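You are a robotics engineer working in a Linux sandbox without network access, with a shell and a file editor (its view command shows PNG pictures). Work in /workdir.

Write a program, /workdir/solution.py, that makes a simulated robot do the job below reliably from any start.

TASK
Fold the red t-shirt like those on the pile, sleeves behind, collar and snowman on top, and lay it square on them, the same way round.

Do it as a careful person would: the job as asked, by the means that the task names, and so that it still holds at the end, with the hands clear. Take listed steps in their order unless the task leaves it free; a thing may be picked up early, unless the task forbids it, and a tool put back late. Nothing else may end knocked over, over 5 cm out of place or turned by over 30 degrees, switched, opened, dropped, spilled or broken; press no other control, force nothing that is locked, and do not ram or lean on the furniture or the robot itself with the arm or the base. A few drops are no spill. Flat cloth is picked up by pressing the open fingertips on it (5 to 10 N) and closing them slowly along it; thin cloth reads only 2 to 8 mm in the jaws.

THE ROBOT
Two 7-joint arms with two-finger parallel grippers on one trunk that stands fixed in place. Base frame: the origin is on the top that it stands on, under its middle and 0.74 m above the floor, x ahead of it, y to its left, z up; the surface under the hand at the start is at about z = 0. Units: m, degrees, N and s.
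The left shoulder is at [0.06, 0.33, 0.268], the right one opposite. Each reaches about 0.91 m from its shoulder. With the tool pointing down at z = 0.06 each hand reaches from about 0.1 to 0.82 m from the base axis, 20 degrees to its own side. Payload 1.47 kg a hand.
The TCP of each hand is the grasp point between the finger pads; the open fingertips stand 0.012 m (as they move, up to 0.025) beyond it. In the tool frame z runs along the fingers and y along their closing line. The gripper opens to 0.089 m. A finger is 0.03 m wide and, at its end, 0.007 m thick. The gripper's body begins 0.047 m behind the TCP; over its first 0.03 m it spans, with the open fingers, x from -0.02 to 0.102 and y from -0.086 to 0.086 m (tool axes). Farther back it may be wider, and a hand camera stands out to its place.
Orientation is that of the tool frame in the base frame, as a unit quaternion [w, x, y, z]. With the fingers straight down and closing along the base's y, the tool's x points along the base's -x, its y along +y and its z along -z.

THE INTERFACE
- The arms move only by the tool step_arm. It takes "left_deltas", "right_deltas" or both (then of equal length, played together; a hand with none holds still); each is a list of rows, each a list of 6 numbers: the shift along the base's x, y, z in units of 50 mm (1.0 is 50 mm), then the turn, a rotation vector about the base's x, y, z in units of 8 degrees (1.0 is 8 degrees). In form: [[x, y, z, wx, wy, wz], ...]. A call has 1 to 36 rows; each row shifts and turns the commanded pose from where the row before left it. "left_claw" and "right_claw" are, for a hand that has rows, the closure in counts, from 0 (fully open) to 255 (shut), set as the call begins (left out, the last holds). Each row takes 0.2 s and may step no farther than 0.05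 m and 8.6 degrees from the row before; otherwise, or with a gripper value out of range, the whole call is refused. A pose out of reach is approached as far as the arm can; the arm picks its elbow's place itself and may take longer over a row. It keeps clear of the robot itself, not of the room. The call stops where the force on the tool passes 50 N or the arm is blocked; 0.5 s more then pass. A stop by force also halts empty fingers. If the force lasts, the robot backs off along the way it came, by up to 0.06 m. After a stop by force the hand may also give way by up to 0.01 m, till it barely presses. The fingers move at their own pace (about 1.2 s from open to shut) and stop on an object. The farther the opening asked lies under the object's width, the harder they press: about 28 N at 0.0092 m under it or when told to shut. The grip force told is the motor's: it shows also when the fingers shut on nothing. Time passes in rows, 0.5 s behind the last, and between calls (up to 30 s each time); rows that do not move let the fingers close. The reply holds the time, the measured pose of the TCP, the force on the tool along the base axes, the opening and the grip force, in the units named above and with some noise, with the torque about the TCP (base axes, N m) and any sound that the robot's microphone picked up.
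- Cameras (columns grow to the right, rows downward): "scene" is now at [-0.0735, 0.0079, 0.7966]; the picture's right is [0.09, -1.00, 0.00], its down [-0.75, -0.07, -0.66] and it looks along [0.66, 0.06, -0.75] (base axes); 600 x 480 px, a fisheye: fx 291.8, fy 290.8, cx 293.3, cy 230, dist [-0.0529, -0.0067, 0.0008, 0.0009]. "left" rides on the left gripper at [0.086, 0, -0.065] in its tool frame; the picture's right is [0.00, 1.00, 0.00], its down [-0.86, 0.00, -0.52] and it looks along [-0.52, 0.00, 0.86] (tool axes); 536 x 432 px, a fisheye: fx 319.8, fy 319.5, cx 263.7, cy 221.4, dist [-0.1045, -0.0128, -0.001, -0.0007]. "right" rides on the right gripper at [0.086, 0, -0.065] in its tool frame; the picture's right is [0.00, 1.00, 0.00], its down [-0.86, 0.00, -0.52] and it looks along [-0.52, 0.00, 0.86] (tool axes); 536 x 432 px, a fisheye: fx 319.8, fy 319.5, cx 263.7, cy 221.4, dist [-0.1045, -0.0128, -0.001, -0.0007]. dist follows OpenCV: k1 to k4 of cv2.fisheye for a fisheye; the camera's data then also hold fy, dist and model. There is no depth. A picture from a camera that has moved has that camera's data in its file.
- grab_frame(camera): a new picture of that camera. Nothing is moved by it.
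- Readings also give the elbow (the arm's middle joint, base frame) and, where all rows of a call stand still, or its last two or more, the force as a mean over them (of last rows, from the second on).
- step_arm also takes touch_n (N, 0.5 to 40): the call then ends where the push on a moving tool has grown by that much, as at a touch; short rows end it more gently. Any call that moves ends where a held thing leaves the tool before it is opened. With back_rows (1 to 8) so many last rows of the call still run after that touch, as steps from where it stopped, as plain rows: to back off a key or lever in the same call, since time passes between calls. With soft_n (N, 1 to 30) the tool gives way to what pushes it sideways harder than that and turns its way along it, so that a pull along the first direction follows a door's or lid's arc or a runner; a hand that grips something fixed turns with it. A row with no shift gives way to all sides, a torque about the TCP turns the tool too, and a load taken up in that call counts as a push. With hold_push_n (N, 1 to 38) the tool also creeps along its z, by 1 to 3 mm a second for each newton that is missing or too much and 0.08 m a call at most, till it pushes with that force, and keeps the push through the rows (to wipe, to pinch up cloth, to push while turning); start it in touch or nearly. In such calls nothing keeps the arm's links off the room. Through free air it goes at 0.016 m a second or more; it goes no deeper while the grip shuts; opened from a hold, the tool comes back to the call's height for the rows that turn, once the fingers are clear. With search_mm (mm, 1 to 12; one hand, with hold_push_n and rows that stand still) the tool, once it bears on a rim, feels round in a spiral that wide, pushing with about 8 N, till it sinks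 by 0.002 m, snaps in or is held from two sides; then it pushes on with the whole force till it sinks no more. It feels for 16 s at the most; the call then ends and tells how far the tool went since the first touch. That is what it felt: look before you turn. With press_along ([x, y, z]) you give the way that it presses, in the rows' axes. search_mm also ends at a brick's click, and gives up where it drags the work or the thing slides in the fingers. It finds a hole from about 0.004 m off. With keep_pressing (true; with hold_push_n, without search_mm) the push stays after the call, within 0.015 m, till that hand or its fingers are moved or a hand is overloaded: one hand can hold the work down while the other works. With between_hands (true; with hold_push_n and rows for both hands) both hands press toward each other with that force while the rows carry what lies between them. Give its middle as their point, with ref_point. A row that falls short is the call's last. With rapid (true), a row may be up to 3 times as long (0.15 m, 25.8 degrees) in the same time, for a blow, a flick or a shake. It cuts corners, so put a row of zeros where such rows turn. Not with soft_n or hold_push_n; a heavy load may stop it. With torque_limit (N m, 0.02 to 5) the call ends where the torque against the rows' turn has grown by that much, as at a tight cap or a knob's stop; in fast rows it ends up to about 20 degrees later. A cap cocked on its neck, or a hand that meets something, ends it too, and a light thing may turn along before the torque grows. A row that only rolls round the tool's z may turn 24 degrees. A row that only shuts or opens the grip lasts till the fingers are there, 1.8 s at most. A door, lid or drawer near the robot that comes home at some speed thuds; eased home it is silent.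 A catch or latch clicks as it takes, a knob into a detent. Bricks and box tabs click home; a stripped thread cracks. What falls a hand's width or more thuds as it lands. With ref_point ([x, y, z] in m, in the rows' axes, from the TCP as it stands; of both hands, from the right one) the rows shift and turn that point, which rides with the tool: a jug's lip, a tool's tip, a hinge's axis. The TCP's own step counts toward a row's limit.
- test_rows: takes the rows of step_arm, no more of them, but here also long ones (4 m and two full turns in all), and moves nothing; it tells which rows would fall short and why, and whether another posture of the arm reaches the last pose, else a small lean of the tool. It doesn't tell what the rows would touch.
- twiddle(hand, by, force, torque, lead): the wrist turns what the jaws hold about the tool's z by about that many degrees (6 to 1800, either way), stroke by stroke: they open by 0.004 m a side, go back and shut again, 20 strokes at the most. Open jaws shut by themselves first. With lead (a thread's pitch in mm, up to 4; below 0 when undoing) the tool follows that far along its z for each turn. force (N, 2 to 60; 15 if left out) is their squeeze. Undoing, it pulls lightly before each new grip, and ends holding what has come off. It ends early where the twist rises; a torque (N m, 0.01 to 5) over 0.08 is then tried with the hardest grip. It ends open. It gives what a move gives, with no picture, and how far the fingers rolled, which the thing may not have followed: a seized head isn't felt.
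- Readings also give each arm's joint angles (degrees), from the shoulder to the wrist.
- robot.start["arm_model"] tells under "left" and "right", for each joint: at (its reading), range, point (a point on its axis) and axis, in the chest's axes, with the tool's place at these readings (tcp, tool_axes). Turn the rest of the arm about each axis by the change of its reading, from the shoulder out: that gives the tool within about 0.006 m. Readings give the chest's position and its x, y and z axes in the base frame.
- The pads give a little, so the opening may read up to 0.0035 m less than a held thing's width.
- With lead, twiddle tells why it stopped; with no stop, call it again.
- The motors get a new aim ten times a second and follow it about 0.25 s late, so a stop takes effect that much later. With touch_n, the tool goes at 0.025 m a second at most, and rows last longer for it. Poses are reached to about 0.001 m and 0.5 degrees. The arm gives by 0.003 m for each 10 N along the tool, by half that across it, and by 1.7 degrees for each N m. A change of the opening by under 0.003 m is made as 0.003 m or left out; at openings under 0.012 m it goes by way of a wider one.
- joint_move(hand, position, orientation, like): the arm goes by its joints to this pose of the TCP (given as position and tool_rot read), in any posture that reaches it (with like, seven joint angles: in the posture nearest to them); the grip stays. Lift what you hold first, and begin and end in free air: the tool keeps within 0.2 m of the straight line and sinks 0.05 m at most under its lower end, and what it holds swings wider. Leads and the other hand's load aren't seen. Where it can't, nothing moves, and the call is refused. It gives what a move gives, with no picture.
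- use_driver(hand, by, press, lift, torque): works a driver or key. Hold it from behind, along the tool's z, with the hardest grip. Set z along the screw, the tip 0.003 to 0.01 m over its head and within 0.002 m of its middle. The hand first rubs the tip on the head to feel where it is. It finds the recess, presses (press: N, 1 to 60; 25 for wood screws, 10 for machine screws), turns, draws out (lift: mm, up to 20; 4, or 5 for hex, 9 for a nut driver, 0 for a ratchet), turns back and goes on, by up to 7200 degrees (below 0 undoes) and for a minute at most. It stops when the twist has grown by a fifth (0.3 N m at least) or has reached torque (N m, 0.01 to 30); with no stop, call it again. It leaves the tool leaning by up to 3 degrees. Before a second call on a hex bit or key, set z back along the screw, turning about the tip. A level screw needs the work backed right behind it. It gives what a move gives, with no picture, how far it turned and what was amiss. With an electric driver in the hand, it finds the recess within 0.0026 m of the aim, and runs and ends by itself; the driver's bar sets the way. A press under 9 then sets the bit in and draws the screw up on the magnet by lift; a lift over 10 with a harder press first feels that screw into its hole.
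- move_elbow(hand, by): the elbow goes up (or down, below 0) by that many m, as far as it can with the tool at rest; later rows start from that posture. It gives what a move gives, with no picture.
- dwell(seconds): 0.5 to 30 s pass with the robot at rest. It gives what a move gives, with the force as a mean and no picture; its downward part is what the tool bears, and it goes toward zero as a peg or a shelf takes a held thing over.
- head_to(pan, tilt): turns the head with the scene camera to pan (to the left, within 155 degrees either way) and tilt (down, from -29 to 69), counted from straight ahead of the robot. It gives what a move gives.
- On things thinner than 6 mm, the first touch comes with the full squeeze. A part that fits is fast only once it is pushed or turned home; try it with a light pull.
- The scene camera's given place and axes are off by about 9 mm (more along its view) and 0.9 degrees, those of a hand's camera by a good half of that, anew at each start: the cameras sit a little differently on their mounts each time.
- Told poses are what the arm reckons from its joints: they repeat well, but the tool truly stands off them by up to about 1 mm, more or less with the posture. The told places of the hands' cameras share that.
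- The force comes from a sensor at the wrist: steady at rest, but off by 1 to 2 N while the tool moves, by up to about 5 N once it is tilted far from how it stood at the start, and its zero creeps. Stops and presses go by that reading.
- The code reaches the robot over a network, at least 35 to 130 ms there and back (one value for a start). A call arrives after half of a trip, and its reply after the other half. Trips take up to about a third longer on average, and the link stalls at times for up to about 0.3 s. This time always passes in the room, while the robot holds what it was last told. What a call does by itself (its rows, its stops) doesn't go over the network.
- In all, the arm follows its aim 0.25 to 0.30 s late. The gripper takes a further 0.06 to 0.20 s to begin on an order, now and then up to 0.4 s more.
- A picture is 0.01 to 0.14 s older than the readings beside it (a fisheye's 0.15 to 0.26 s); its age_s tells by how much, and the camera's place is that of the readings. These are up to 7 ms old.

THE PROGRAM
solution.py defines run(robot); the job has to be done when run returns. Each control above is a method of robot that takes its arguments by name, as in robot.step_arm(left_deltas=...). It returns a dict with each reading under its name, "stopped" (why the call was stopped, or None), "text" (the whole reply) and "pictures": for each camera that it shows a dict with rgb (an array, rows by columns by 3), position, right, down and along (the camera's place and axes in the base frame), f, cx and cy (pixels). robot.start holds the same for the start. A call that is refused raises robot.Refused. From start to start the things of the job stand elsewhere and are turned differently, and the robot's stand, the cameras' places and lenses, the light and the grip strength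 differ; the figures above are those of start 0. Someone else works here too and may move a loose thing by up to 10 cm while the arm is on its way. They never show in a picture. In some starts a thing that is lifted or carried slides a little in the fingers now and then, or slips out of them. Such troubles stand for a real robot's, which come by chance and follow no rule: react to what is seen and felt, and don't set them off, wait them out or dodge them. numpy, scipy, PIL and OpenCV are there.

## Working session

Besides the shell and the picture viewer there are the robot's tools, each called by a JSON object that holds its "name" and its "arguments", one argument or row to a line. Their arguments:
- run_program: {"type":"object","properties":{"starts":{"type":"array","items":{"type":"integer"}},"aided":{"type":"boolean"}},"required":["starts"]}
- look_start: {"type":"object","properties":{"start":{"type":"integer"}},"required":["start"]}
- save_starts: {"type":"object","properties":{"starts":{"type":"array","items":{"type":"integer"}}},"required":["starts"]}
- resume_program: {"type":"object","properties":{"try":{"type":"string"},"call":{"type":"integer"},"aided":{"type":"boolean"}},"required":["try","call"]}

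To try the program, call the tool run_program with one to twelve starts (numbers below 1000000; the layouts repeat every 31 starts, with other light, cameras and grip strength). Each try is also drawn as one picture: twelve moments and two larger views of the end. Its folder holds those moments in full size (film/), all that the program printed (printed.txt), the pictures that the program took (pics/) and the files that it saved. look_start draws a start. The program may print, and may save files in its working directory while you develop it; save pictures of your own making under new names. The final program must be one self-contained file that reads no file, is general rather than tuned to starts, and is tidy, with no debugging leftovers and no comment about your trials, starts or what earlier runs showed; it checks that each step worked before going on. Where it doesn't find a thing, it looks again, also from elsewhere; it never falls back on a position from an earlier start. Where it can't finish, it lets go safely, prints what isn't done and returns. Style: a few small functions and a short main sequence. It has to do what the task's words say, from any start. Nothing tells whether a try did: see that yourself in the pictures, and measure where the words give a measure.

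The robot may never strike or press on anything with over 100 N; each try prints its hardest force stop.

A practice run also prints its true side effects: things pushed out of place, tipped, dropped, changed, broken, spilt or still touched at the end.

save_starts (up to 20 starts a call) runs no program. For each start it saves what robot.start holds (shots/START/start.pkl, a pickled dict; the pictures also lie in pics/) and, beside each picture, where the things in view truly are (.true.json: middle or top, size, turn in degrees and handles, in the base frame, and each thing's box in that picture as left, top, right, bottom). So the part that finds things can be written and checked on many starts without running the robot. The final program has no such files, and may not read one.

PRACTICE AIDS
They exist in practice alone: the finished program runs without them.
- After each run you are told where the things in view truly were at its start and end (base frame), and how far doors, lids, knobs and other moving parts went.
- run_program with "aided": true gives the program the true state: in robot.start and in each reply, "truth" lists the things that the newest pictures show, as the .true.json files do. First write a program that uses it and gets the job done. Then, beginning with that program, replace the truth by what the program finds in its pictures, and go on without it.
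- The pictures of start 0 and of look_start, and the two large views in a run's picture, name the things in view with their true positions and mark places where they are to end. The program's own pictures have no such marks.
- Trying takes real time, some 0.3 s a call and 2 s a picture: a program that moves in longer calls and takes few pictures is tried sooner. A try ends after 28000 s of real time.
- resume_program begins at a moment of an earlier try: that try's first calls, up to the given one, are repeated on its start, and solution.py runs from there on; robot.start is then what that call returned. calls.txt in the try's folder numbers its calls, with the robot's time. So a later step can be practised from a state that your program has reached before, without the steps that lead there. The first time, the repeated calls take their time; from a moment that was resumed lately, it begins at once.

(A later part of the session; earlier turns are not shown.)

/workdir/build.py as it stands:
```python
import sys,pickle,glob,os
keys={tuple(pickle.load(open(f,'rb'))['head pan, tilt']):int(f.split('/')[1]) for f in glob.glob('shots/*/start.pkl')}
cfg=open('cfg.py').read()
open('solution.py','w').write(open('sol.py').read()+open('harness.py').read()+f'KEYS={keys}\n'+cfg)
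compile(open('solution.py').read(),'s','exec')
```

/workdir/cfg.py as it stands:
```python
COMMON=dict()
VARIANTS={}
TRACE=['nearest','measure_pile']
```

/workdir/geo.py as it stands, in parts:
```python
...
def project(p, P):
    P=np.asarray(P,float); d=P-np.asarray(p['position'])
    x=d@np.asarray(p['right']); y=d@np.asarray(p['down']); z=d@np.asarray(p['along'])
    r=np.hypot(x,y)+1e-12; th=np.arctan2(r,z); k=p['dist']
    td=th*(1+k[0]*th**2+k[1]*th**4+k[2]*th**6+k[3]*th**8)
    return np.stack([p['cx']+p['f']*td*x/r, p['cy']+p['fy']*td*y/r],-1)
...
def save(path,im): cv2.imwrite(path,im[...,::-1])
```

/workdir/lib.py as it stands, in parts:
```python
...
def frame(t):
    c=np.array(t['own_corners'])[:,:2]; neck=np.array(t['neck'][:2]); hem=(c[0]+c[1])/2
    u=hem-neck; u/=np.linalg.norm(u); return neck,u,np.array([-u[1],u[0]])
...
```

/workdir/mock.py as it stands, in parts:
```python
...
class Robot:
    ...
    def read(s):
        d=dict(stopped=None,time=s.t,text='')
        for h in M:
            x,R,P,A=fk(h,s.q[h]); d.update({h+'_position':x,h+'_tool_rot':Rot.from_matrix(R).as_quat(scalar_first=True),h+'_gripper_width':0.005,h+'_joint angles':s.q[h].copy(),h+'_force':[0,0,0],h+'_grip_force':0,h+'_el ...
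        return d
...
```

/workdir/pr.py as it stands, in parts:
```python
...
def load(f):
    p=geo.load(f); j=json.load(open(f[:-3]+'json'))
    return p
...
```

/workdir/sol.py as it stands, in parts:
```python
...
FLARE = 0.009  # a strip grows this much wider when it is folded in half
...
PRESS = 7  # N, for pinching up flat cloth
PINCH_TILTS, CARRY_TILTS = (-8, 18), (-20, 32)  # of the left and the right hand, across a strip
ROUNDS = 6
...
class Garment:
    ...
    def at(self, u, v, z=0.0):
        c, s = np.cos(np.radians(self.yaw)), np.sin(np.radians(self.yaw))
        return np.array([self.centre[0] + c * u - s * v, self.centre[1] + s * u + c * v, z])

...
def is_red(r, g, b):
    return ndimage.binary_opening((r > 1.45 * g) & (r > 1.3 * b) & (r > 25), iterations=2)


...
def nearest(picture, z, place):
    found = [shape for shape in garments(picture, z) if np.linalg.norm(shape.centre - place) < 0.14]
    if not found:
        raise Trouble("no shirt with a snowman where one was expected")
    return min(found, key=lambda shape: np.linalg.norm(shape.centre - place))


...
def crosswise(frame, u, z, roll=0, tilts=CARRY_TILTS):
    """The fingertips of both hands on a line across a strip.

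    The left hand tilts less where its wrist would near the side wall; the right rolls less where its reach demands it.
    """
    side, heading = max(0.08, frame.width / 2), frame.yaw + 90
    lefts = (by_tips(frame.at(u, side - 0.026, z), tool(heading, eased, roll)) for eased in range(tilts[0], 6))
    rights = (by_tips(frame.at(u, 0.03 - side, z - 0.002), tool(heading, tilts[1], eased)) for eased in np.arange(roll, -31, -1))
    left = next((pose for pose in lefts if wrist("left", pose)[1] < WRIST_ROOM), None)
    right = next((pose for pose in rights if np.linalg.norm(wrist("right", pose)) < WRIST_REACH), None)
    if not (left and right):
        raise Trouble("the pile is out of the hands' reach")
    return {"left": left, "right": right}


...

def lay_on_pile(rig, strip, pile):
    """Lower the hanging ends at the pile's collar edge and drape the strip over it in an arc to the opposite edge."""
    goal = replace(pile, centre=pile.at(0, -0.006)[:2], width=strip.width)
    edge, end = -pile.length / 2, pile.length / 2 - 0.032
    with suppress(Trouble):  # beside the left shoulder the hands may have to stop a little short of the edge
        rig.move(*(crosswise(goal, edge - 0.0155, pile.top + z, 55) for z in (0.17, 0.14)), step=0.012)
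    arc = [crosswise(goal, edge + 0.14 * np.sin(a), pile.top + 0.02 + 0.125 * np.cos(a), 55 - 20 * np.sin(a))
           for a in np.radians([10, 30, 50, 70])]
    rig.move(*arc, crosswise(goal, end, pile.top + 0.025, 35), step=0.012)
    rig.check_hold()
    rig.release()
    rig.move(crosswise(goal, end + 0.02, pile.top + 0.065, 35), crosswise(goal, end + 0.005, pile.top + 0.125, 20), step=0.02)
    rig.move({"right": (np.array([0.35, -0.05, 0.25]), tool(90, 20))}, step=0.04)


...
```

{"name": "run_program", "arguments": {
  "starts": [93,94,96,98,101,102,106,108,109,116,117,119]
}}

```text
start 93: the program ran to its end; ended at 124 s after 72 calls; force stops 0; side effects: none; picture: runs/054_start93/film.png
truly, at the start (base frame, m): red t-shirt middle [0.255, -0.03, 0.002], its own corners (two of the hem, then the upper outer ends) [[0.473, -0.163, 0.002], [0.446, 0.137, 0.003], [0.134, 0.19, 0.003], [0.174, -0.269, 0.003]], the middle of its top edge [0.076, -0.046, 0.002], 100% lying open; folded red t-shirt middle [0.268, 0.35, 0.051], turned 76.0 degrees; folded red t-shirt middle [0.272, 0.357, 0.03], turned 78.0 degrees; folded red t-shirt middle [0.266, 0.352, 0.01], turned 75.0 degrees; yarn peg middle [0.253, -0.52, 0.065], turned 90.0 degrees; yarn peg middle [0.197, -0.52, 0.065], turned 90.0 degrees; yarn peg middle [0.253, -0.575, 0.065], turned 90.0 degrees; yarn peg middle [0.197, -0.575, 0.065], turned 90.0 degrees
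truly, at the end (base frame, m): red t-shirt middle [0.28, 0.345, 0.074], its own corners (two of the hem, then the upper outer ends) [[0.18, 0.331, 0.07], [0.189, 0.401, 0.069], [0.247, 0.356, 0.066], [0.268, 0.404, 0.081]], the middle of its top edge [0.188, 0.369, 0.069], 27% lying open; folded red t-shirt middle [0.268, 0.35, 0.051], turned 77.0 degrees; yarn peg middle [0.253, -0.52, 0.065], turned 90.0 degrees; folded red t-shirt middle [0.272, 0.357, 0.03], turned 78.0 degrees; yarn peg middle [0.197, -0.52, 0.065], turned 90.0 degrees; folded red t-shirt middle [0.266, 0.352, 0.01], turned 75.0 degrees; yarn peg middle [0.253, -0.575, 0.065], turned 90.0 degrees; yarn peg middle [0.197, -0.575, 0.065], turned 90.0 degrees; peg block middle [0.225, -0.59, 0.015], turned 90.0 degrees; swift arm middle [0.37, -0.63, 0.008], turned 90.0 degrees
Done: the shirt lies folded on the pile.

start 94: the program ran to its end; ended at 135 s after 72 calls; force stops 0; side effects: none; picture: runs/054_start94/film.png
truly, at the start (base frame, m): red t-shirt middle [0.255, 0.02, 0.002], its own corners (two of the hem, then the upper outer ends) [[0.473, -0.113, 0.002], [0.446, 0.187, 0.003], [0.134, 0.24, 0.003], [0.174, -0.219, 0.003]], the middle of its top edge [0.076, 0.004, 0.002], 100% lying open; folded red t-shirt middle [0.25, 0.424, 0.051], turned 70.0 degrees; folded red t-shirt middle [0.256, 0.431, 0.03], turned 71.0 degrees; folded red t-shirt middle [0.25, 0.427, 0.01], turned 68.0 degrees; yarn peg middle [0.253, -0.47, 0.065], turned 90.0 degrees; yarn peg middle [0.197, -0.47, 0.065], turned 90.0 degrees; yarn peg middle [0.253, -0.525, 0.065], turned 90.0 degrees
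truly, at the end (base frame, m): red t-shirt middle [0.262, 0.417, 0.074], its own corners (two of the hem, then the upper outer ends) [[0.178, 0.434, 0.068], [0.185, 0.467, 0.072], [0.232, 0.373, 0.071], [0.234, 0.481, 0.076]], the middle of its top edge [0.169, 0.454, 0.067], 27% lying open; yarn peg middle [0.253, -0.47, 0.065], turned 90.0 degrees; folded red t-shirt middle [0.25, 0.424, 0.051], turned 70.0 degrees; yarn peg middle [0.197, -0.47, 0.065], turned 90.0 degrees; yarn peg middle [0.253, -0.525, 0.065], turned 90.0 degrees; folded red t-shirt middle [0.256, 0.431, 0.03], turned 71.0 degrees; yarn peg middle [0.197, -0.525, 0.065], turned 90.0 degrees; folded red t-shirt middle [0.25, 0.427, 0.01], turned 68.0 degrees; peg block middle [0.225, -0.54, 0.015], turned 90.0 degrees; swift arm middle [0.37, -0.58, 0.008], turned 90.0 degrees
Done: the shirt lies folded on the pile.

start 96: the program ran to its end; ended at 125 s after 72 calls; force stops 0; side effects: none; picture: runs/054_start96/film.png
truly, at the start (base frame, m): red t-shirt middle [0.255, -0.03, 0.002], its own corners (two of the hem, then the upper outer ends) [[0.473, -0.163, 0.002], [0.446, 0.137, 0.003], [0.134, 0.19, 0.003], [0.174, -0.269, 0.003]], the middle of its top edge [0.076, -0.046, 0.002], 100% lying open; folded red t-shirt middle [0.285, 0.364, 0.051], turned 90.0 degrees; folded red t-shirt middle [0.285, 0.37, 0.03], turned 91.0 degrees; yarn peg middle [0.253, -0.52, 0.065], turned 90.0 degrees; folded red t-shirt middle [0.28, 0.364, 0.01], turned 88.0 degrees
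truly, at the end (base frame, m): red t-shirt middle [0.3, 0.359, 0.073], its own corners (two of the hem, then the upper outer ends) [[0.203, 0.313, 0.069], [0.213, 0.391, 0.071], [0.255, 0.347, 0.066], [0.266, 0.404, 0.075]], the middle of its top edge [0.202, 0.344, 0.069], 27% lying open; folded red t-shirt middle [0.285, 0.364, 0.051], turned 90.0 degrees; yarn peg middle [0.253, -0.52, 0.065], turned 90.0 degrees; folded red t-shirt middle [0.285, 0.37, 0.03], turned 91.0 degrees; yarn peg middle [0.197, -0.52, 0.065], turned 90.0 degrees; folded red t-shirt middle [0.28, 0.364, 0.01], turned 88.0 degrees; yarn peg middle [0.253, -0.575, 0.065], turned 90.0 degrees; yarn peg middle [0.197, -0.575, 0.065], turned 90.0 degrees; peg block middle [0.225, -0.59, 0.015], turned 90.0 degrees; swift arm middle [0.37, -0.63, 0.008], turned 90.0 degrees
Done: the shirt lies folded on the pile.

start 98: the program ran to its end; ended at 125 s after 72 calls; force stops 0; side effects: none; picture: runs/054_start98/film.png
truly, at the start (base frame, m): red t-shirt middle [0.255, -0.03, 0.002], its own corners (two of the hem, then the upper outer ends) [[0.473, -0.163, 0.002], [0.446, 0.137, 0.003], [0.134, 0.19, 0.003], [0.174, -0.269, 0.003]], the middle of its top edge [0.076, -0.046, 0.002], 100% lying open; folded red t-shirt middle [0.314, 0.307, 0.051], turned 64.0 degrees; folded red t-shirt middle [0.322, 0.313, 0.03], turned 65.0 degrees; folded red t-shirt middle [0.315, 0.31, 0.01], turned 62.0 degrees; yarn peg middle [0.253, -0.52, 0.065], turned 90.0 degrees
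truly, at the end (base frame, m): red t-shirt middle [0.325, 0.299, 0.075], its own corners (two of the hem, then the upper outer ends) [[0.234, 0.32, 0.076], [0.27, 0.368, 0.069], [0.277, 0.3, 0.076], [0.3, 0.358, 0.078]], the middle of its top edge [0.235, 0.34, 0.073], 28% lying open; folded red t-shirt middle [0.314, 0.307, 0.051], turned 64.0 degrees; yarn peg middle [0.253, -0.52, 0.065], turned 90.0 degrees; folded red t-shirt middle [0.322, 0.313, 0.03], turned 65.0 degrees; yarn peg middle [0.197, -0.52, 0.065], turned 90.0 degrees; folded red t-shirt middle [0.315, 0.31, 0.01], turned 62.0 degrees; yarn peg middle [0.253, -0.575, 0.065], turned 90.0 degrees; yarn peg middle [0.197, -0.575, 0.065], turned 90.0 degrees; peg block middle [0.225, -0.59, 0.015], turned 90.0 degrees; swift arm middle [0.37, -0.63, 0.008], turned 90.0 degrees
Done: the shirt lies folded on the pile.

start 101: the program ran to its end; ended at 140 s after 72 calls; force stops 0; side effects: none; picture: runs/054_start101/film.png
truly, at the start (base frame, m): red t-shirt middle [0.255, -0.03, 0.002], its own corners (two of the hem, then the upper outer ends) [[0.473, -0.163, 0.002], [0.446, 0.137, 0.003], [0.134, 0.19, 0.003], [0.174, -0.269, 0.003]], the middle of its top edge [0.076, -0.046, 0.002], 100% lying open; folded red t-shirt middle [0.293, 0.384, 0.051], turned 88.0 degrees; folded red t-shirt middle [0.293, 0.391, 0.03], turned 89.0 degrees; folded red t-shirt middle [0.288, 0.385, 0.01], turned 87.0 degrees; yarn peg middle [0.253, -0.52, 0.065], turned 90.0 degrees; yarn peg middle [0.197, -0.52, 0.065], turned 90.0 degrees
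truly, at the end (base frame, m): red t-shirt middle [0.306, 0.383, 0.073], its own corners (two of the hem, then the upper outer ends) [[0.212, 0.369, 0.069], [0.212, 0.419, 0.072], [0.272, 0.357, 0.07], [0.276, 0.434, 0.076]], the middle of its top edge [0.209, 0.378, 0.072], 27% lying open; folded red t-shirt middle [0.293, 0.384, 0.051], turned 88.0 degrees; yarn peg middle [0.253, -0.52, 0.065], turned 90.0 degrees; folded red t-shirt middle [0.293, 0.391, 0.03], turned 89.0 degrees; yarn peg middle [0.197, -0.52, 0.065], turned 90.0 degrees; folded red t-shirt middle [0.288, 0.385, 0.01], turned 87.0 degrees; yarn peg middle [0.253, -0.575, 0.065], turned 90.0 degrees; yarn peg middle [0.197, -0.575, 0.065], turned 90.0 degrees; peg block middle [0.225, -0.59, 0.015], turned 90.0 degrees; swift arm middle [0.37, -0.63, 0.008], turned 90.0 degrees
Done: the shirt lies folded on the pile.

start 102: the program ran to its end; ended at 126 s after 72 calls; force stops 0; side effects: none; picture: runs/054_start102/film.png
truly, at the start (base frame, m): red t-shirt middle [0.255, -0.03, 0.002], its own corners (two of the hem, then the upper outer ends) [[0.473, -0.163, 0.002], [0.446, 0.137, 0.003], [0.134, 0.19, 0.003], [0.174, -0.269, 0.003]], the middle of its top edge [0.076, -0.046, 0.002], 100% lying open; folded red t-shirt middle [0.318, 0.307, 0.051], turned 115.0 degrees; yarn peg middle [0.253, -0.52, 0.065], turned 90.0 degrees; folded red t-shirt middle [0.317, 0.313, 0.03], turned 116.0 degrees; folded red t-shirt middle [0.314, 0.304, 0.01], turned 113.0 degrees; yarn peg middle [0.253, -0.575, 0.065], turned 90.0 degrees; swift arm middle [0.37, -0.63, 0.008], turned 90.0 degrees
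truly, at the end (base frame, m): red t-shirt middle [0.335, 0.308, 0.074], its own corners (two of the hem, then the upper outer ends) [[0.264, 0.247, 0.074], [0.245, 0.279, 0.072], [0.339, 0.254, 0.072], [0.276, 0.338, 0.076]], the middle of its top edge [0.252, 0.258, 0.077], 25% lying open; folded red t-shirt middle [0.319, 0.307, 0.051], turned 116.0 degrees; yarn peg middle [0.253, -0.52, 0.065], turned 90.0 degrees; folded red t-shirt middle [0.319, 0.314, 0.03], turned 117.0 degrees; yarn peg middle [0.197, -0.52, 0.065], turned 90.0 degrees; folded red t-shirt middle [0.316, 0.304, 0.01], turned 114.0 degrees; yarn peg middle [0.253, -0.575, 0.065], turned 90.0 degrees; yarn peg middle [0.197, -0.575, 0.065], turned 90.0 degrees; peg block middle [0.225, -0.59, 0.015], turned 90.0 degrees; swift arm middle [0.37, -0.63, 0.008], turned 90.0 degrees
Done: the shirt lies folded on the pile.

start 106: the program ran to its end; ended at 130 s after 72 calls; force stops 0; side effects: none; picture: runs/054_start106/film.png
truly, at the start (base frame, m): red t-shirt middle [0.255, -0.03, 0.002], its own corners (two of the hem, then the upper outer ends) [[0.473, -0.163, 0.002], [0.446, 0.137, 0.003], [0.134, 0.19, 0.003], [0.174, -0.269, 0.003]], the middle of its top edge [0.076, -0.046, 0.002], 100% lying open; folded red t-shirt middle [0.322, 0.348, 0.051], turned 96.0 degrees; folded red t-shirt middle [0.322, 0.351, 0.03], turned 97.0 degrees; folded red t-shirt middle [0.317, 0.345, 0.01], turned 94.0 degrees; yarn peg middle [0.253, -0.52, 0.065], turned 90.0 degrees; yarn peg middle [0.197, -0.52, 0.065], turned 90.0 degrees; yarn peg middle [0.253, -0.575, 0.065], turned 90.0 degrees
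truly, at the end (base frame, m): red t-shirt middle [0.34, 0.344, 0.076], its own corners (two of the hem, then the upper outer ends) [[0.254, 0.323, 0.071], [0.255, 0.39, 0.07], [0.294, 0.33, 0.071], [0.288, 0.38, 0.074]], the middle of its top edge [0.242, 0.319, 0.071], 28% lying open; folded red t-shirt middle [0.322, 0.348, 0.051], turned 96.0 degrees; yarn peg middle [0.253, -0.52, 0.065], turned 90.0 degrees; folded red t-shirt middle [0.322, 0.351, 0.03], turned 97.0 degrees; yarn peg middle [0.197, -0.52, 0.065], turned 90.0 degrees; folded red t-shirt middle [0.317, 0.345, 0.01], turned 94.0 degrees; yarn peg middle [0.253, -0.575, 0.065], turned 90.0 degrees; yarn peg middle [0.197, -0.575, 0.065], turned 90.0 degrees; peg block middle [0.225, -0.59, 0.015], turned 90.0 degrees; swift arm middle [0.37, -0.63, 0.008], turned 90.0 degrees
Done: the shirt lies folded on the pile.

start 108: the program ran to its end; ended at 131 s after 72 calls; force stops 0; side effects: none; picture: runs/054_start108/film.png
truly, at the start (base frame, m): red t-shirt middle [0.255, -0.03, 0.002], its own corners (two of the hem, then the upper outer ends) [[0.473, -0.163, 0.002], [0.446, 0.137, 0.003], [0.134, 0.19, 0.003], [0.174, -0.269, 0.003]], the middle of its top edge [0.076, -0.046, 0.002], 100% lying open; folded red t-shirt middle [0.285, 0.386, 0.051], turned 98.0 degrees; yarn peg middle [0.253, -0.52, 0.065], turned 90.0 degrees; folded red t-shirt middle [0.285, 0.39, 0.03], turned 99.0 degrees; folded red t-shirt middle [0.28, 0.383, 0.01], turned 97.0 degrees; yarn peg middle [0.197, -0.52, 0.065], turned 90.0 degrees; yarn peg middle [0.253, -0.575, 0.065], turned 90.0 degrees
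truly, at the end (base frame, m): red t-shirt middle [0.301, 0.381, 0.075], its own corners (two of the hem, then the upper outer ends) [[0.212, 0.353, 0.075], [0.209, 0.383, 0.072], [0.284, 0.33, 0.071], [0.265, 0.428, 0.075]], the middle of its top edge [0.21, 0.352, 0.078], 25% lying open; folded red t-shirt middle [0.285, 0.386, 0.051], turned 99.0 degrees; yarn peg middle [0.253, -0.52, 0.065], turned 90.0 degrees; folded red t-shirt middle [0.285, 0.39, 0.03], turned 100.0 degrees; yarn peg middle [0.197, -0.52, 0.065], turned 90.0 degrees; folded red t-shirt middle [0.28, 0.383, 0.01], turned 97.0 degrees; yarn peg middle [0.253, -0.575, 0.065], turned 90.0 degrees; yarn peg middle [0.197, -0.575, 0.065], turned 90.0 degrees; peg block middle [0.225, -0.59, 0.015], turned 90.0 degrees; swift arm middle [0.37, -0.63, 0.008], turned 90.0 degrees
Done: the shirt lies folded on the pile.

start 109: the program ran to its end; ended at 128 s after 72 calls; force stops 0; side effects: none; picture: runs/054_start109/film.png
truly, at the start (base frame, m): red t-shirt middle [0.255, -0.03, 0.002], its own corners (two of the hem, then the upper outer ends) [[0.473, -0.163, 0.002], [0.446, 0.137, 0.003], [0.134, 0.19, 0.003], [0.174, -0.269, 0.003]], the middle of its top edge [0.076, -0.046, 0.002], 100% lying open; yarn peg middle [0.253, -0.52, 0.065], turned 90.0 degrees; folded red t-shirt middle [0.276, 0.336, 0.051], turned 121.0 degrees; yarn peg middle [0.197, -0.52, 0.065], turned 90.0 degrees; folded red t-shirt middle [0.275, 0.346, 0.03], turned 122.0 degrees; yarn peg middle [0.253, -0.575, 0.065], turned 90.0 degrees; folded red t-shirt middle [0.274, 0.337, 0.01], turned 120.0 degrees; yarn peg middle [0.197, -0.575, 0.065], turned 90.0 degrees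; swift arm middle [0.37, -0.63, 0.008], turned 90.0 degrees; peg block middle [0.225, -0.59, 0.015], turned 90.0 degrees
truly, at the end (base frame, m): red t-shirt middle [0.291, 0.338, 0.075], its own corners (two of the hem, then the upper outer ends) [[0.232, 0.256, 0.067], [0.195, 0.317, 0.068], [0.256, 0.313, 0.066], [0.24, 0.317, 0.067]], the middle of its top edge [0.218, 0.278, 0.067], 27% lying open; folded red t-shirt middle [0.276, 0.336, 0.051], turned 121.0 degrees; yarn peg middle [0.253, -0.52, 0.065], turned 90.0 degrees; folded red t-shirt middle [0.275, 0.346, 0.03], turned 122.0 degrees; yarn peg middle [0.197, -0.52, 0.065], turned 90.0 degrees; folded red t-shirt middle [0.274, 0.337, 0.01], turned 120.0 degrees; yarn peg middle [0.253, -0.575, 0.065], turned 90.0 degrees; yarn peg middle [0.197, -0.575, 0.065], turned 90.0 degrees; peg block middle [0.225, -0.59, 0.015], turned 90.0 degrees; swift arm middle [0.37, -0.63, 0.008], turned 90.0 degrees
Done: the shirt lies folded on the pile.

start 116: the program ran to its end; ended at 123 s after 72 calls; force stops 0; side effects: none; picture: runs/054_start116/film.png
truly, at the start (base frame, m): red t-shirt middle [0.255, -0.03, 0.002], its own corners (two of the hem, then the upper outer ends) [[0.473, -0.163, 0.002], [0.446, 0.137, 0.003], [0.134, 0.19, 0.003], [0.174, -0.269, 0.003]], the middle of its top edge [0.076, -0.046, 0.002], 100% lying open; folded red t-shirt middle [0.357, 0.366, 0.051], turned 97.0 degrees; folded red t-shirt middle [0.357, 0.37, 0.03], turned 98.0 degrees; yarn peg middle [0.253, -0.52, 0.065], turned 90.0 degrees; folded red t-shirt middle [0.352, 0.363, 0.01], turned 96.0 degrees; yarn peg middle [0.197, -0.52, 0.065], turned 90.0 degrees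; yarn peg middle [0.253, -0.575, 0.065], turned 90.0 degrees
truly, at the end (base frame, m): red t-shirt middle [0.369, 0.366, 0.073], its own corners (two of the hem, then the upper outer ends) [[0.275, 0.33, 0.067], [0.281, 0.376, 0.071], [0.318, 0.353, 0.069], [0.307, 0.394, 0.073]], the middle of its top edge [0.273, 0.362, 0.07], 28% lying open; folded red t-shirt middle [0.357, 0.366, 0.051], turned 97.0 degrees; yarn peg middle [0.253, -0.52, 0.065], turned 90.0 degrees; folded red t-shirt middle [0.357, 0.37, 0.03], turned 98.0 degrees; yarn peg middle [0.197, -0.52, 0.065], turned 90.0 degrees; folded red t-shirt middle [0.352, 0.363, 0.01], turned 96.0 degrees; yarn peg middle [0.253, -0.575, 0.065], turned 90.0 degrees; yarn peg middle [0.197, -0.575, 0.065], turned 90.0 degrees; peg block middle [0.225, -0.59, 0.015], turned 90.0 degrees; swift arm middle [0.37, -0.63, 0.008], turned 90.0 degrees
Done: the shirt lies folded on the pile.

start 117: the program ran to its end; ended at 130 s after 72 calls; force stops 0; side effects: none; picture: runs/054_start117/film.png
truly, at the start (base frame, m): red t-shirt middle [0.255, -0.03, 0.002], its own corners (two of the hem, then the upper outer ends) [[0.473, -0.163, 0.002], [0.446, 0.137, 0.003], [0.134, 0.19, 0.003], [0.174, -0.269, 0.003]], the middle of its top edge [0.076, -0.046, 0.002], 100% lying open; folded red t-shirt middle [0.272, 0.386, 0.051], turned 115.0 degrees; folded red t-shirt middle [0.272, 0.392, 0.03], turned 116.0 degrees; folded red t-shirt middle [0.269, 0.383, 0.01], turned 114.0 degrees; yarn peg middle [0.253, -0.52, 0.065], turned 90.0 degrees; yarn peg middle [0.197, -0.52, 0.065], turned 90.0 degrees
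truly, at the end (base frame, m): red t-shirt middle [0.285, 0.385, 0.073], its own corners (two of the hem, then the upper outer ends) [[0.211, 0.335, 0.07], [0.196, 0.362, 0.07], [0.267, 0.342, 0.07], [0.218, 0.4, 0.074]], the middle of its top edge [0.194, 0.339, 0.07], 28% lying open; folded red t-shirt middle [0.272, 0.386, 0.051], turned 115.0 degrees; yarn peg middle [0.253, -0.52, 0.065], turned 90.0 degrees; folded red t-shirt middle [0.272, 0.392, 0.03], turned 116.0 degrees; yarn peg middle [0.197, -0.52, 0.065], turned 90.0 degrees; folded red t-shirt middle [0.269, 0.383, 0.01], turned 114.0 degrees; yarn peg middle [0.253, -0.575, 0.065], turned 90.0 degrees; yarn peg middle [0.197, -0.575, 0.065], turned 90.0 degrees; peg block middle [0.225, -0.59, 0.015], turned 90.0 degrees; swift arm middle [0.37, -0.63, 0.008], turned 90.0 degrees
Done: the shirt lies folded on the pile.

start 119: the program ran to its end; ended at 125 s after 72 calls; force stops 0; side effects: none; picture: runs/054_start119/film.png
truly, at the start (base frame, m): red t-shirt middle [0.255, -0.03, 0.002], its own corners (two of the hem, then the upper outer ends) [[0.473, -0.163, 0.002], [0.446, 0.137, 0.003], [0.134, 0.19, 0.003], [0.174, -0.269, 0.003]], the middle of its top edge [0.076, -0.046, 0.002], 100% lying open; yarn peg middle [0.253, -0.52, 0.065], turned 90.0 degrees; folded red t-shirt middle [0.286, 0.363, 0.051], turned 62.0 degrees; yarn peg middle [0.253, -0.575, 0.065], turned 90.0 degrees; yarn peg middle [0.197, -0.52, 0.065], turned 90.0 degrees; folded red t-shirt middle [0.295, 0.369, 0.03], turned 63.0 degrees; folded red t-shirt middle [0.287, 0.365, 0.01], turned 60.0 degrees; swift arm middle [0.37, -0.63, 0.008], turned 90.0 degrees; yarn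 peg middle [0.197, -0.575, 0.065], turned 90.0 degrees
truly, at the end (base frame, m): red t-shirt middle [0.295, 0.355, 0.074], its own corners (two of the hem, then the upper outer ends) [[0.191, 0.362, 0.068], [0.241, 0.426, 0.073], [0.249, 0.375, 0.071], [0.265, 0.402, 0.08]], the middle of its top edge [0.209, 0.397, 0.067], 28% lying open; folded red t-shirt middle [0.286, 0.363, 0.051], turned 62.0 degrees; yarn peg middle [0.253, -0.52, 0.065], turned 90.0 degrees; folded red t-shirt middle [0.295, 0.369, 0.03], turned 63.0 degrees; yarn peg middle [0.197, -0.52, 0.065], turned 90.0 degrees; folded red t-shirt middle [0.288, 0.365, 0.01], turned 60.0 degrees; yarn peg middle [0.253, -0.575, 0.065], turned 90.0 degrees; yarn peg middle [0.197, -0.575, 0.065], turned 90.0 degrees; peg block middle [0.225, -0.59, 0.015], turned 90.0 degrees; swift arm middle [0.37, -0.63, 0.008], turned 90.0 degrees
Done: the shirt lies folded on the pile.
```

```bash
cd /workdir && python3 uv.py 054 && python3 pr.py 054
```

```text
054_93  L 84 85 87 86 86 R 81 78 82 85 84 | u -92 104 m 24 0 fill 0.91 | strip L 91 85 74 R 73 74 81
054_94  L 84 84 86 86 85 R 81 81 86 90 91 | u -100 97 m 13 -3 fill 0.90 | strip L 91 87 72 R 61 69 83
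054_96  L 83 84 86 86 85 R 88 86 92 98 103 | u -103 100 m 18 -11 fill 0.86 | strip L 94 93 82 R 69 72 77
054_98  L 80 81 83 83 83 R 84 84 89 92 93 | u -100 101 m 16 -12 fill 0.89 | strip L 96 91 86 R 63 68 74
054_101 L 83 84 87 90 90 R 81 82 88 89 91 | u -98 96 m 19 -10 fill 0.89 | strip L 91 93 82 R 63 69 73
054_102 L 83 82 83 82 81 R 74 79 87 91 97 | u -93 101 m 24 -6 fill 0.87 | strip L 93 87 72 R 56 68 85
054_106 L 82 83 85 91 92 R 89 91 96 99 100 | u -90 107 m 26 -19 fill 0.86 | strip L 102 102 89 R 61 66 69
054_108 L 87 88 90 89 89 R 83 89 94 97 97 | u -100 101 m 22 -12 fill 0.89 | strip L 96 93 84 R 62 74 82
054_109 L 84 79 81 80 79 R 89 92 107 115 110 | u -102 96 m 16 -12 fill 0.84 | strip L 97 93 83 R 70 76 76
054_116 L 78 79 91 94 82 R 88 86 89 93 97 | u -94 105 m 22 -10 fill 0.83 | strip L 95 92 81 R 61 67 74
054_117 L 83 83 86 85 86 R 77 77 85 92 94 | u -101 101 m 19 -5 fill 0.87 | strip L 89 90 73 R 61 69 77
054_119 L 81 82 84 83 84 R 94 92 101 105 108 | u -98 102 m 19 -11 fill 0.89 | strip L 97 94 88 R 70 76 73
   mean L [83. 83. 86. 86. 85.] R [84. 85. 91. 95. 97.] flare sd [3.6 5.3]
```

View /workdir/tmp/e.png

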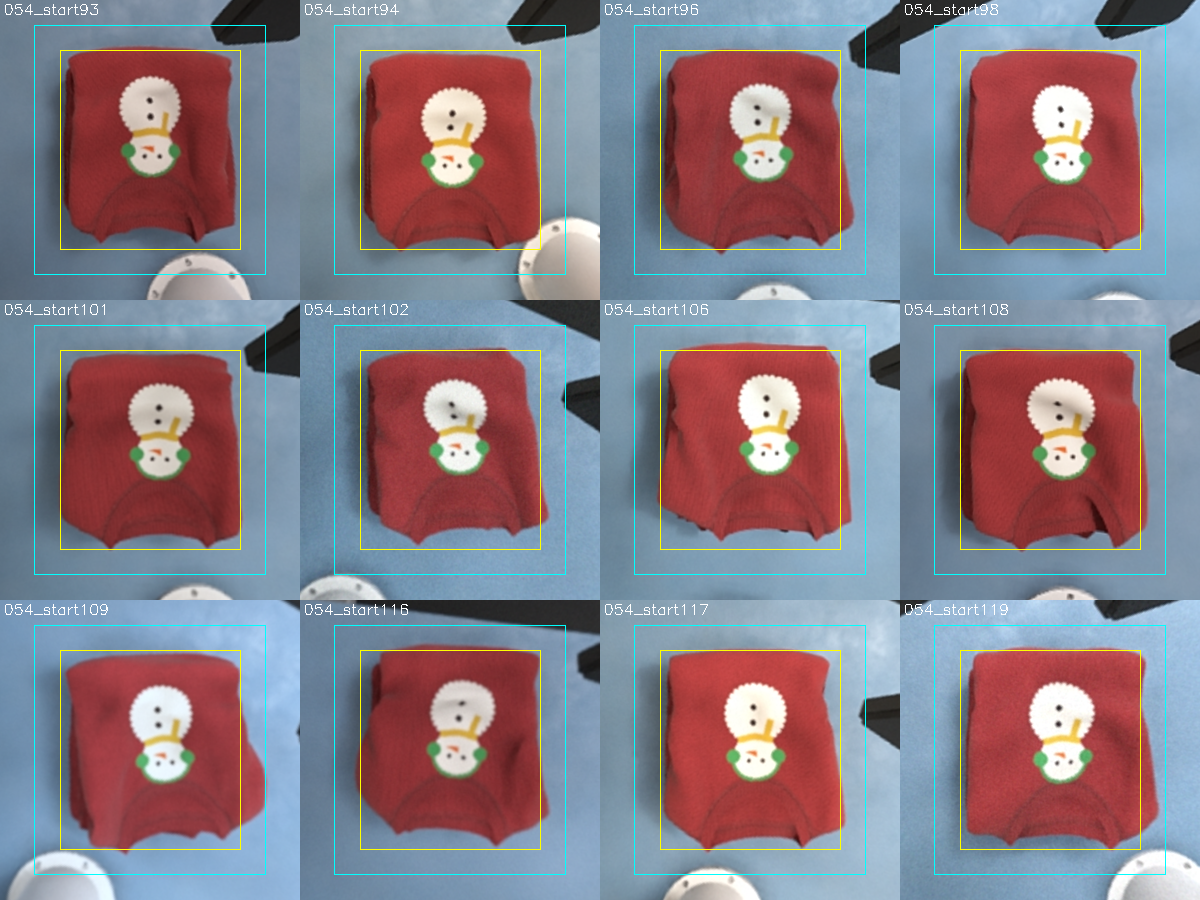

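```bash
cd /workdir && ls runs/054_start109; cat runs/054_start109/printed.txt | head -5; cat dry.py; python3 - <<'EOF'
import glob,numpy as np,cv2,geo,sol,json
d='runs/054_start109'
fs=sorted(glob.glob(d+'/pics/*left.png'))
p=geo.load(fs[6]); print(fs[6],p['position'])
s=sol.nearest(p,0.003,np.array([0.26,-0.03])); print(s)
R_=0.0007
su=np.arange(-0.22,0.22,R_); sv=np.arange(0.27,-0.27,-R_); U,V=np.meshgrid(su,sv,indexing='ij')
al=np.radians(s.yaw); R=np.array([[np.cos(al),-np.sin(al)],[np.sin(al),np.cos(al)]])
uv=geo.project(p,np.dstack([np.stack([U,V],-1)@R.T+s.centre,np.full_like(U,0.003)])).astype(np.float32)
im=cv2.remap(p['rgb'],uv[...,0],uv[...,1],cv2.INTER_CUBIC)
r,g,b=im.astype(np.float32).transpose(2,0,1); red=sol.is_red(r,g,b)
px=lambda u,v:(int((0.27-v)/R_),int((u+0.22)/R_))
c=max(cv2.findContours(red.astype(np.uint8),cv2.RETR_EXTERNAL,cv2.CHAIN_APPROX_NONE)[0],key=len)
ap=cv2.approxPolyDP(c,6,True)[:,0]
pts=np.array([(su[y],sv[x]) for x,y in ap]); print((1000*pts).round().astype(int).tolist())
for sg,col in((-1,(0,255,0)),(1,(0,255,255))):
    q=[(u,2*sg*0.079-v) for u,v in pts if sg*v>0.079]
    cv2.polylines(im,[np.array([px(*a) for a in q])],False,col,1)
for v in (0.054,-0.05): cv2.rectangle(im,px(-0.04,v-0.015),px(0.05,v+0.015),(255,255,0),1)
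geo.save('tmp/e.png',im)
EOF
```

```text
calls.txt
film
film.png
pics
printed.txt
solution.py
Done: the shirt lies folded on the pile.
import sys,numpy as np,pickle,mock,sol
from k3 import piles
from sol import Garment
exec(open("cfg.py").read()); P0=dict(getattr(sol,'P',{}))
G0={k:getattr(sol,k) for k in('FLARE','PINCH_TILTS','CARRY_TILTS')}; PX=sol.parallax; Z,LP=sol.lay_in_z,sol.lay_on_pile
def go(i,verbose=False,pile=None):
    if P0: sol.P.update(P0); sol.P.update(COMMON); sol.P.update(VARIANTS.get(i,{}))
    for k,v in {**G0,**COMMON,**VARIANTS.get(i,{})}.items(): setattr(sol,k,v)
    sol.crosswise.__defaults__=(0,sol.CARRY_TILTS)
    c,al=pile or piles[i%31]
    P=Garment(np.array(c),al,0.189,0.166,0.174,np.array(c),0.061)
    dy=0.05 if i%31==1 else 0
    shirt=Garment(np.array([0.262,-0.029+dy]),5,0.397,0.3,0.472,np.array([0.18,-0.03+dy]),0.003)
    strip=Garment(np.array([0.272,0.015]),0,0.39,0.167,0.171,np.array([0.19,0.015]),0.012)
    stage=[0]; bundle=Garment(np.array([0.272,0.012]),al,0.2,0.162,0.18,np.array([0.28,0.015]),0.012)
    def garments(picture,z):
        top=P.top+(0.025 if stage[0]==3 else 0)
        if z>0.03:
            return [sol.replace(P,motif=P.centre+(picture['position'][:2]-P.centre)*(top-z)/(top-picture['position'][2]))]
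        return [[shirt,strip,bundle,bundle][stage[0]]]
    sol.garments=garments
    fault=[{**COMMON,**VARIANTS.get(i,{})}.get('FAULT')]
    def cu(rig,sc,*a):
        k='hover' if rig.trail else 'strip' if len(a)==2 else 'flat'
        if k==fault[0]: fault[0]=None; return True
        return False
    sol.has_moved=cu
    def z(*a):
        if fault[0]=='lift': fault[0]=None; raise sol.Trouble('x')
        Z(*a); stage[0]=1
    def l(*a):
        if fault[0]=='late': fault[0]=None; raise sol.Trouble('x')
        LP(*a); stage[0]=3
    sol.lay_in_z,sol.lay_on_pile=z,l; sol.print=lambda *a:None if a[0].startswith('Done') else print(*a)
    sol.calibrate.__globals__['parallax']=(lambda f:lambda *a:f(*a)+1e-9)(PX)
    r=mock.Robot(pickle.load(open(f'shots/{i}/start.pkl','rb')),verbose); sol.run(r)
    return f"{i} {c} {al} t={r.t:.0f} "+str({k:(round(float(v),3),n) for k,(v,n) in r.worst.items() if v<0.04 and not(k[1:]=='lim' and v>0.006) and not(k=='rfar' and v>0.01) and not(k=='arms' and v>0.018)})
if __name__=='__main__':
    L=[int(a) for a in sys.argv[1:]] or range(31)
    for i in L: print(go(i,len(L)==1),flush=True)
runs/054_start109/pics/029_left.png [0.2735, -0.0304, 0.48]
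Garment(centre=array([ 0.25666049, -0.03469788]), yaw=np.float64(5.1027031676906915), length=np.float64(0.3998903290168724), width=np.float64(0.2994872260362021), span=np.float64(0.4761238345541273), motif=array([ 0.17800833, -0.04158067]), top=0.003)
[[-100, 237], [-20, 191], [-30, 151], [199, 148], [198, -149], [-27, -151], [-33, -155], [-19, -187], [-22, -193], [-95, -239], [-110, -228], [-200, -52], [-188, -25], [-186, 11], [-200, 51], [-185, 73], [-145, 166]]
```

View /workdir/tmp/e.png

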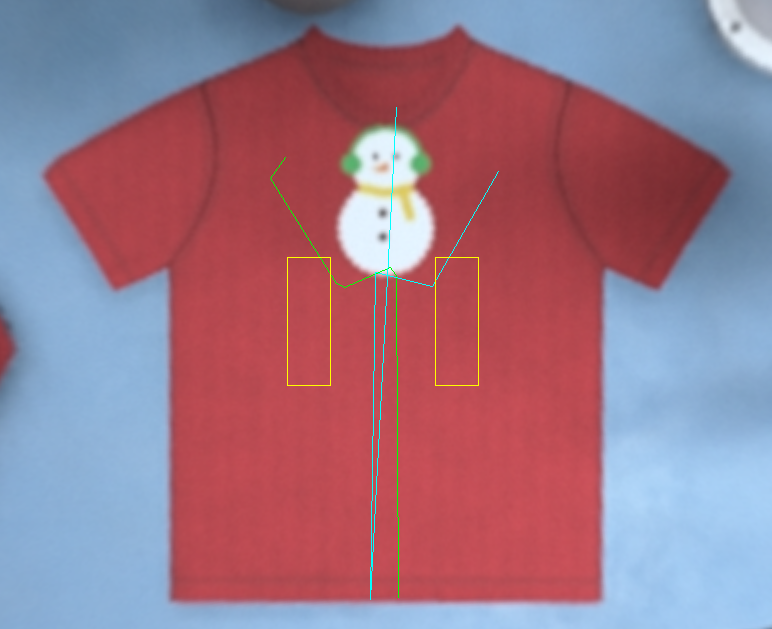

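```bash
cd /workdir && python3 - <<'EOF'
s=open('sol.py').read()
def rep(a,b):
    global s
    assert s.count(a)==1,(a,s.count(a))
    s=s.replace(a,b)
rep('''PINCH_TILTS, CARRY''','''GRIPS = (0.044, -0.048)  # the hands hold a strip this near its axis, so that each catches a sleeve as well
PINCH_TILTS, CARRY''')
rep('''    side, heading = max(0.08, frame.width / 2), frame.yaw + 90
''','''    heading = frame.yaw + 90
''')
rep('frame.at(u, side - 0.026, z)','frame.at(u, GRIPS[0], z)')
rep('frame.at(u, 0.03 - side, z - 0.002)','frame.at(u, GRIPS[1], z - 0.002)')
rep('centre=pile.at(0, -0.006)[:2], width=strip.width)','centre=pile.at(0, -0.003)[:2])')
rep('def lay_on_pile(rig, strip, pile)','def lay_on_pile(rig, strip, pile)')
open('sol.py','w').write(s)
d=open('dry.py').read().replace("('FLARE','PINCH_TILTS','CARRY_TILTS')","('FLARE','PINCH_TILTS','CARRY_TILTS','GRIPS')"); open('dry.py','w').write(d)
EOF
grep -n "arms" -B12 -A6 mock.py | head -70
cat > cfg.py <<'EOF'
COMMON=dict(FLARE=0.010)
VARIANTS={0:dict(GRIPS=(0.054,-0.05),PINCH_TILTS=(-8,18),CARRY_TILTS=(-20,33)),
2:dict(GRIPS=(0.044,-0.048),PINCH_TILTS=(-11,22),CARRY_TILTS=(-22,35)),
3:dict(GRIPS=(0.044,-0.05),PINCH_TILTS=(-12,20),CARRY_TILTS=(-22,33)),
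4:dict(GRIPS=(0.044,-0.05),PINCH_TILTS=(-8,24),CARRY_TILTS=(-22,33)),
5:dict(GRIPS=(0.042,-0.054),PINCH_TILTS=(-12,18),CARRY_TILTS=(-22,33))}
TRACE=['nearest','measure_pile']
EOF
python3 dry.py 0 2 3 4 5
```

```text
42-    def note(s,k,v):
43-        if v<s.worst.get(k,(9e9,))[0]: s.worst[k]=(v,s.n)
44-        s.cur[k]=min(v,s.cur.get(k,9e9))
45-    def check(s):
46-        for h in M:
47-            x,R,P,A=fk(h,s.q[h]); c=h[0]
48-            s.note(c+'wall',P[2:5,0].min()+0.155)
49-            s.note(c+'near',np.linalg.norm(P[5]-P[1])-0.13); s.note(c+'far',0.648-np.linalg.norm(P[5]-P[1]))
50-            s.note(c+'lim',np.minimum(s.q[h]-M[h]['range'][:,0],M[h]['range'][:,1]-s.q[h]).min()/1000)
51-            s.note(c+'low',P[2:6,2].min()-0.17)
52-            s.note(c+'mast',min(segd(a,b,np.array([-.05,0,0]),np.array([-.08,0,.8]))-r-.035 for a,b,r in caps(h,s.q[h])))
53-            if h=='left': s.note('lside',0.557-P[5,1]); s.trace.append((s.n,x.round(3),P[5,1].round(3)))
54:        s.note('arms',min(segd(a,b,c,d)-r-t for a,b,r in caps('left',s.q['left']) for c,d,t in caps('right',s.q['right'])))
55-    def end(s,name):
56-        if s.verbose: print(s.n,name,*[f"{h[0]} {fk(h,s.q[h])[0].round(3).tolist()} {s.q[h].round().astype(int).tolist()}".replace(', ',',') for h in M],{k:round(float(v),3) for k,v in s.cur.items() if v<0.04})
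57-        s.cur={}; return s.read()
58-    def step_arm(s,left_deltas=None,right_deltas=None,**k):
59-        s.n+=1; D={h:d for h,d in(('left',left_deltas),('right',right_deltas)) if d is not None}
60-        N=len(next(iter(D.values()))); assert 1<=N<=36
0 [0.268, 0.35] -14.0 t=101 {'arms': (0.007, 51)}
2 [0.281, 0.327] -11.0 t=101 {'arms': (0.008, 51)}
3 [0.285, 0.364] 0.0 t=101 {'arms': (0.009, 51)}
4 [0.309, 0.38] 6.0 t=102 {'lside': (0.033, 55), 'arms': (0.008, 51)}
5 [0.314, 0.307] -26.0 t=101 {'arms': (0.007, 51)}
```

```bash
cd /workdir && cat > cfg.py <<'EOF'
COMMON=dict(FLARE=0.010,GRIPS=(0.044,-0.049),PINCH_TILTS=(-12,21),CARRY_TILTS=(-22,34))
VARIANTS={}
TRACE=['nearest','measure_pile']
EOF
python3 dry.py 1 16 24 20 26 23 && python3 build.py; cat st.py | head -30
```

```text
1 [0.25, 0.424] -20.0 t=102 {'arms': (0.01, 51)}
16 [0.276, 0.336] 31.0 t=101 {'lwall': (0.019, 56), 'lside': (0.034, 57), 'arms': (0.01, 51)}
24 [0.272, 0.386] 25.0 t=102 {'lside': (0.017, 59), 'arms': (0.01, 51)}
20 [0.28, 0.35] 22.0 t=101 {'lside': (0.033, 59), 'arms': (0.01, 51)}
26 [0.286, 0.363] -28.0 t=102 {'arms': (0.01, 51)}
23 [0.357, 0.366] 7.0 t=101 {'arms': (0.01, 51)}
import sys,glob,re,json
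for pat in sys.argv[1:]:
  rows=[]
  for d in sorted(glob.glob(f'runs/{pat}_start*'),key=lambda d:int(d.split('start')[1])):
    L=open(d+'/log.txt').read().split('\n')
    S={l.split()[1]:json.loads(l.split(None,2)[2]) for l in L if l.startswith('   S ')}
    if 'end' not in S: continue
    mp=[l for l in L if 'measure_pile' in l][-1]; g=lambda l,k:round(1000*float(re.search(' '+k+r'=([-\d.]+)',l).group(1)))
    f=lambda k:' '.join('%d'%S[s][k][1] for s in S)
    rows.append((L[0][8:],f"{d.split('start')[1]:>2} hR {f(0)} | hL {f(1)} | sL {f(2)} | sR {f(3)} | u hem {S['end'][0][0]} {S['end'][1][0]} neck {S['end'][4][:2]} W{g(mp,'W')} sp{g(mp,'span')} L{g(mp,'L')}"))
  last=None
  for v,r in sorted(rows,key=lambda x:x[0]):
    if v!=last: print(v); last=v
    print(r)
```

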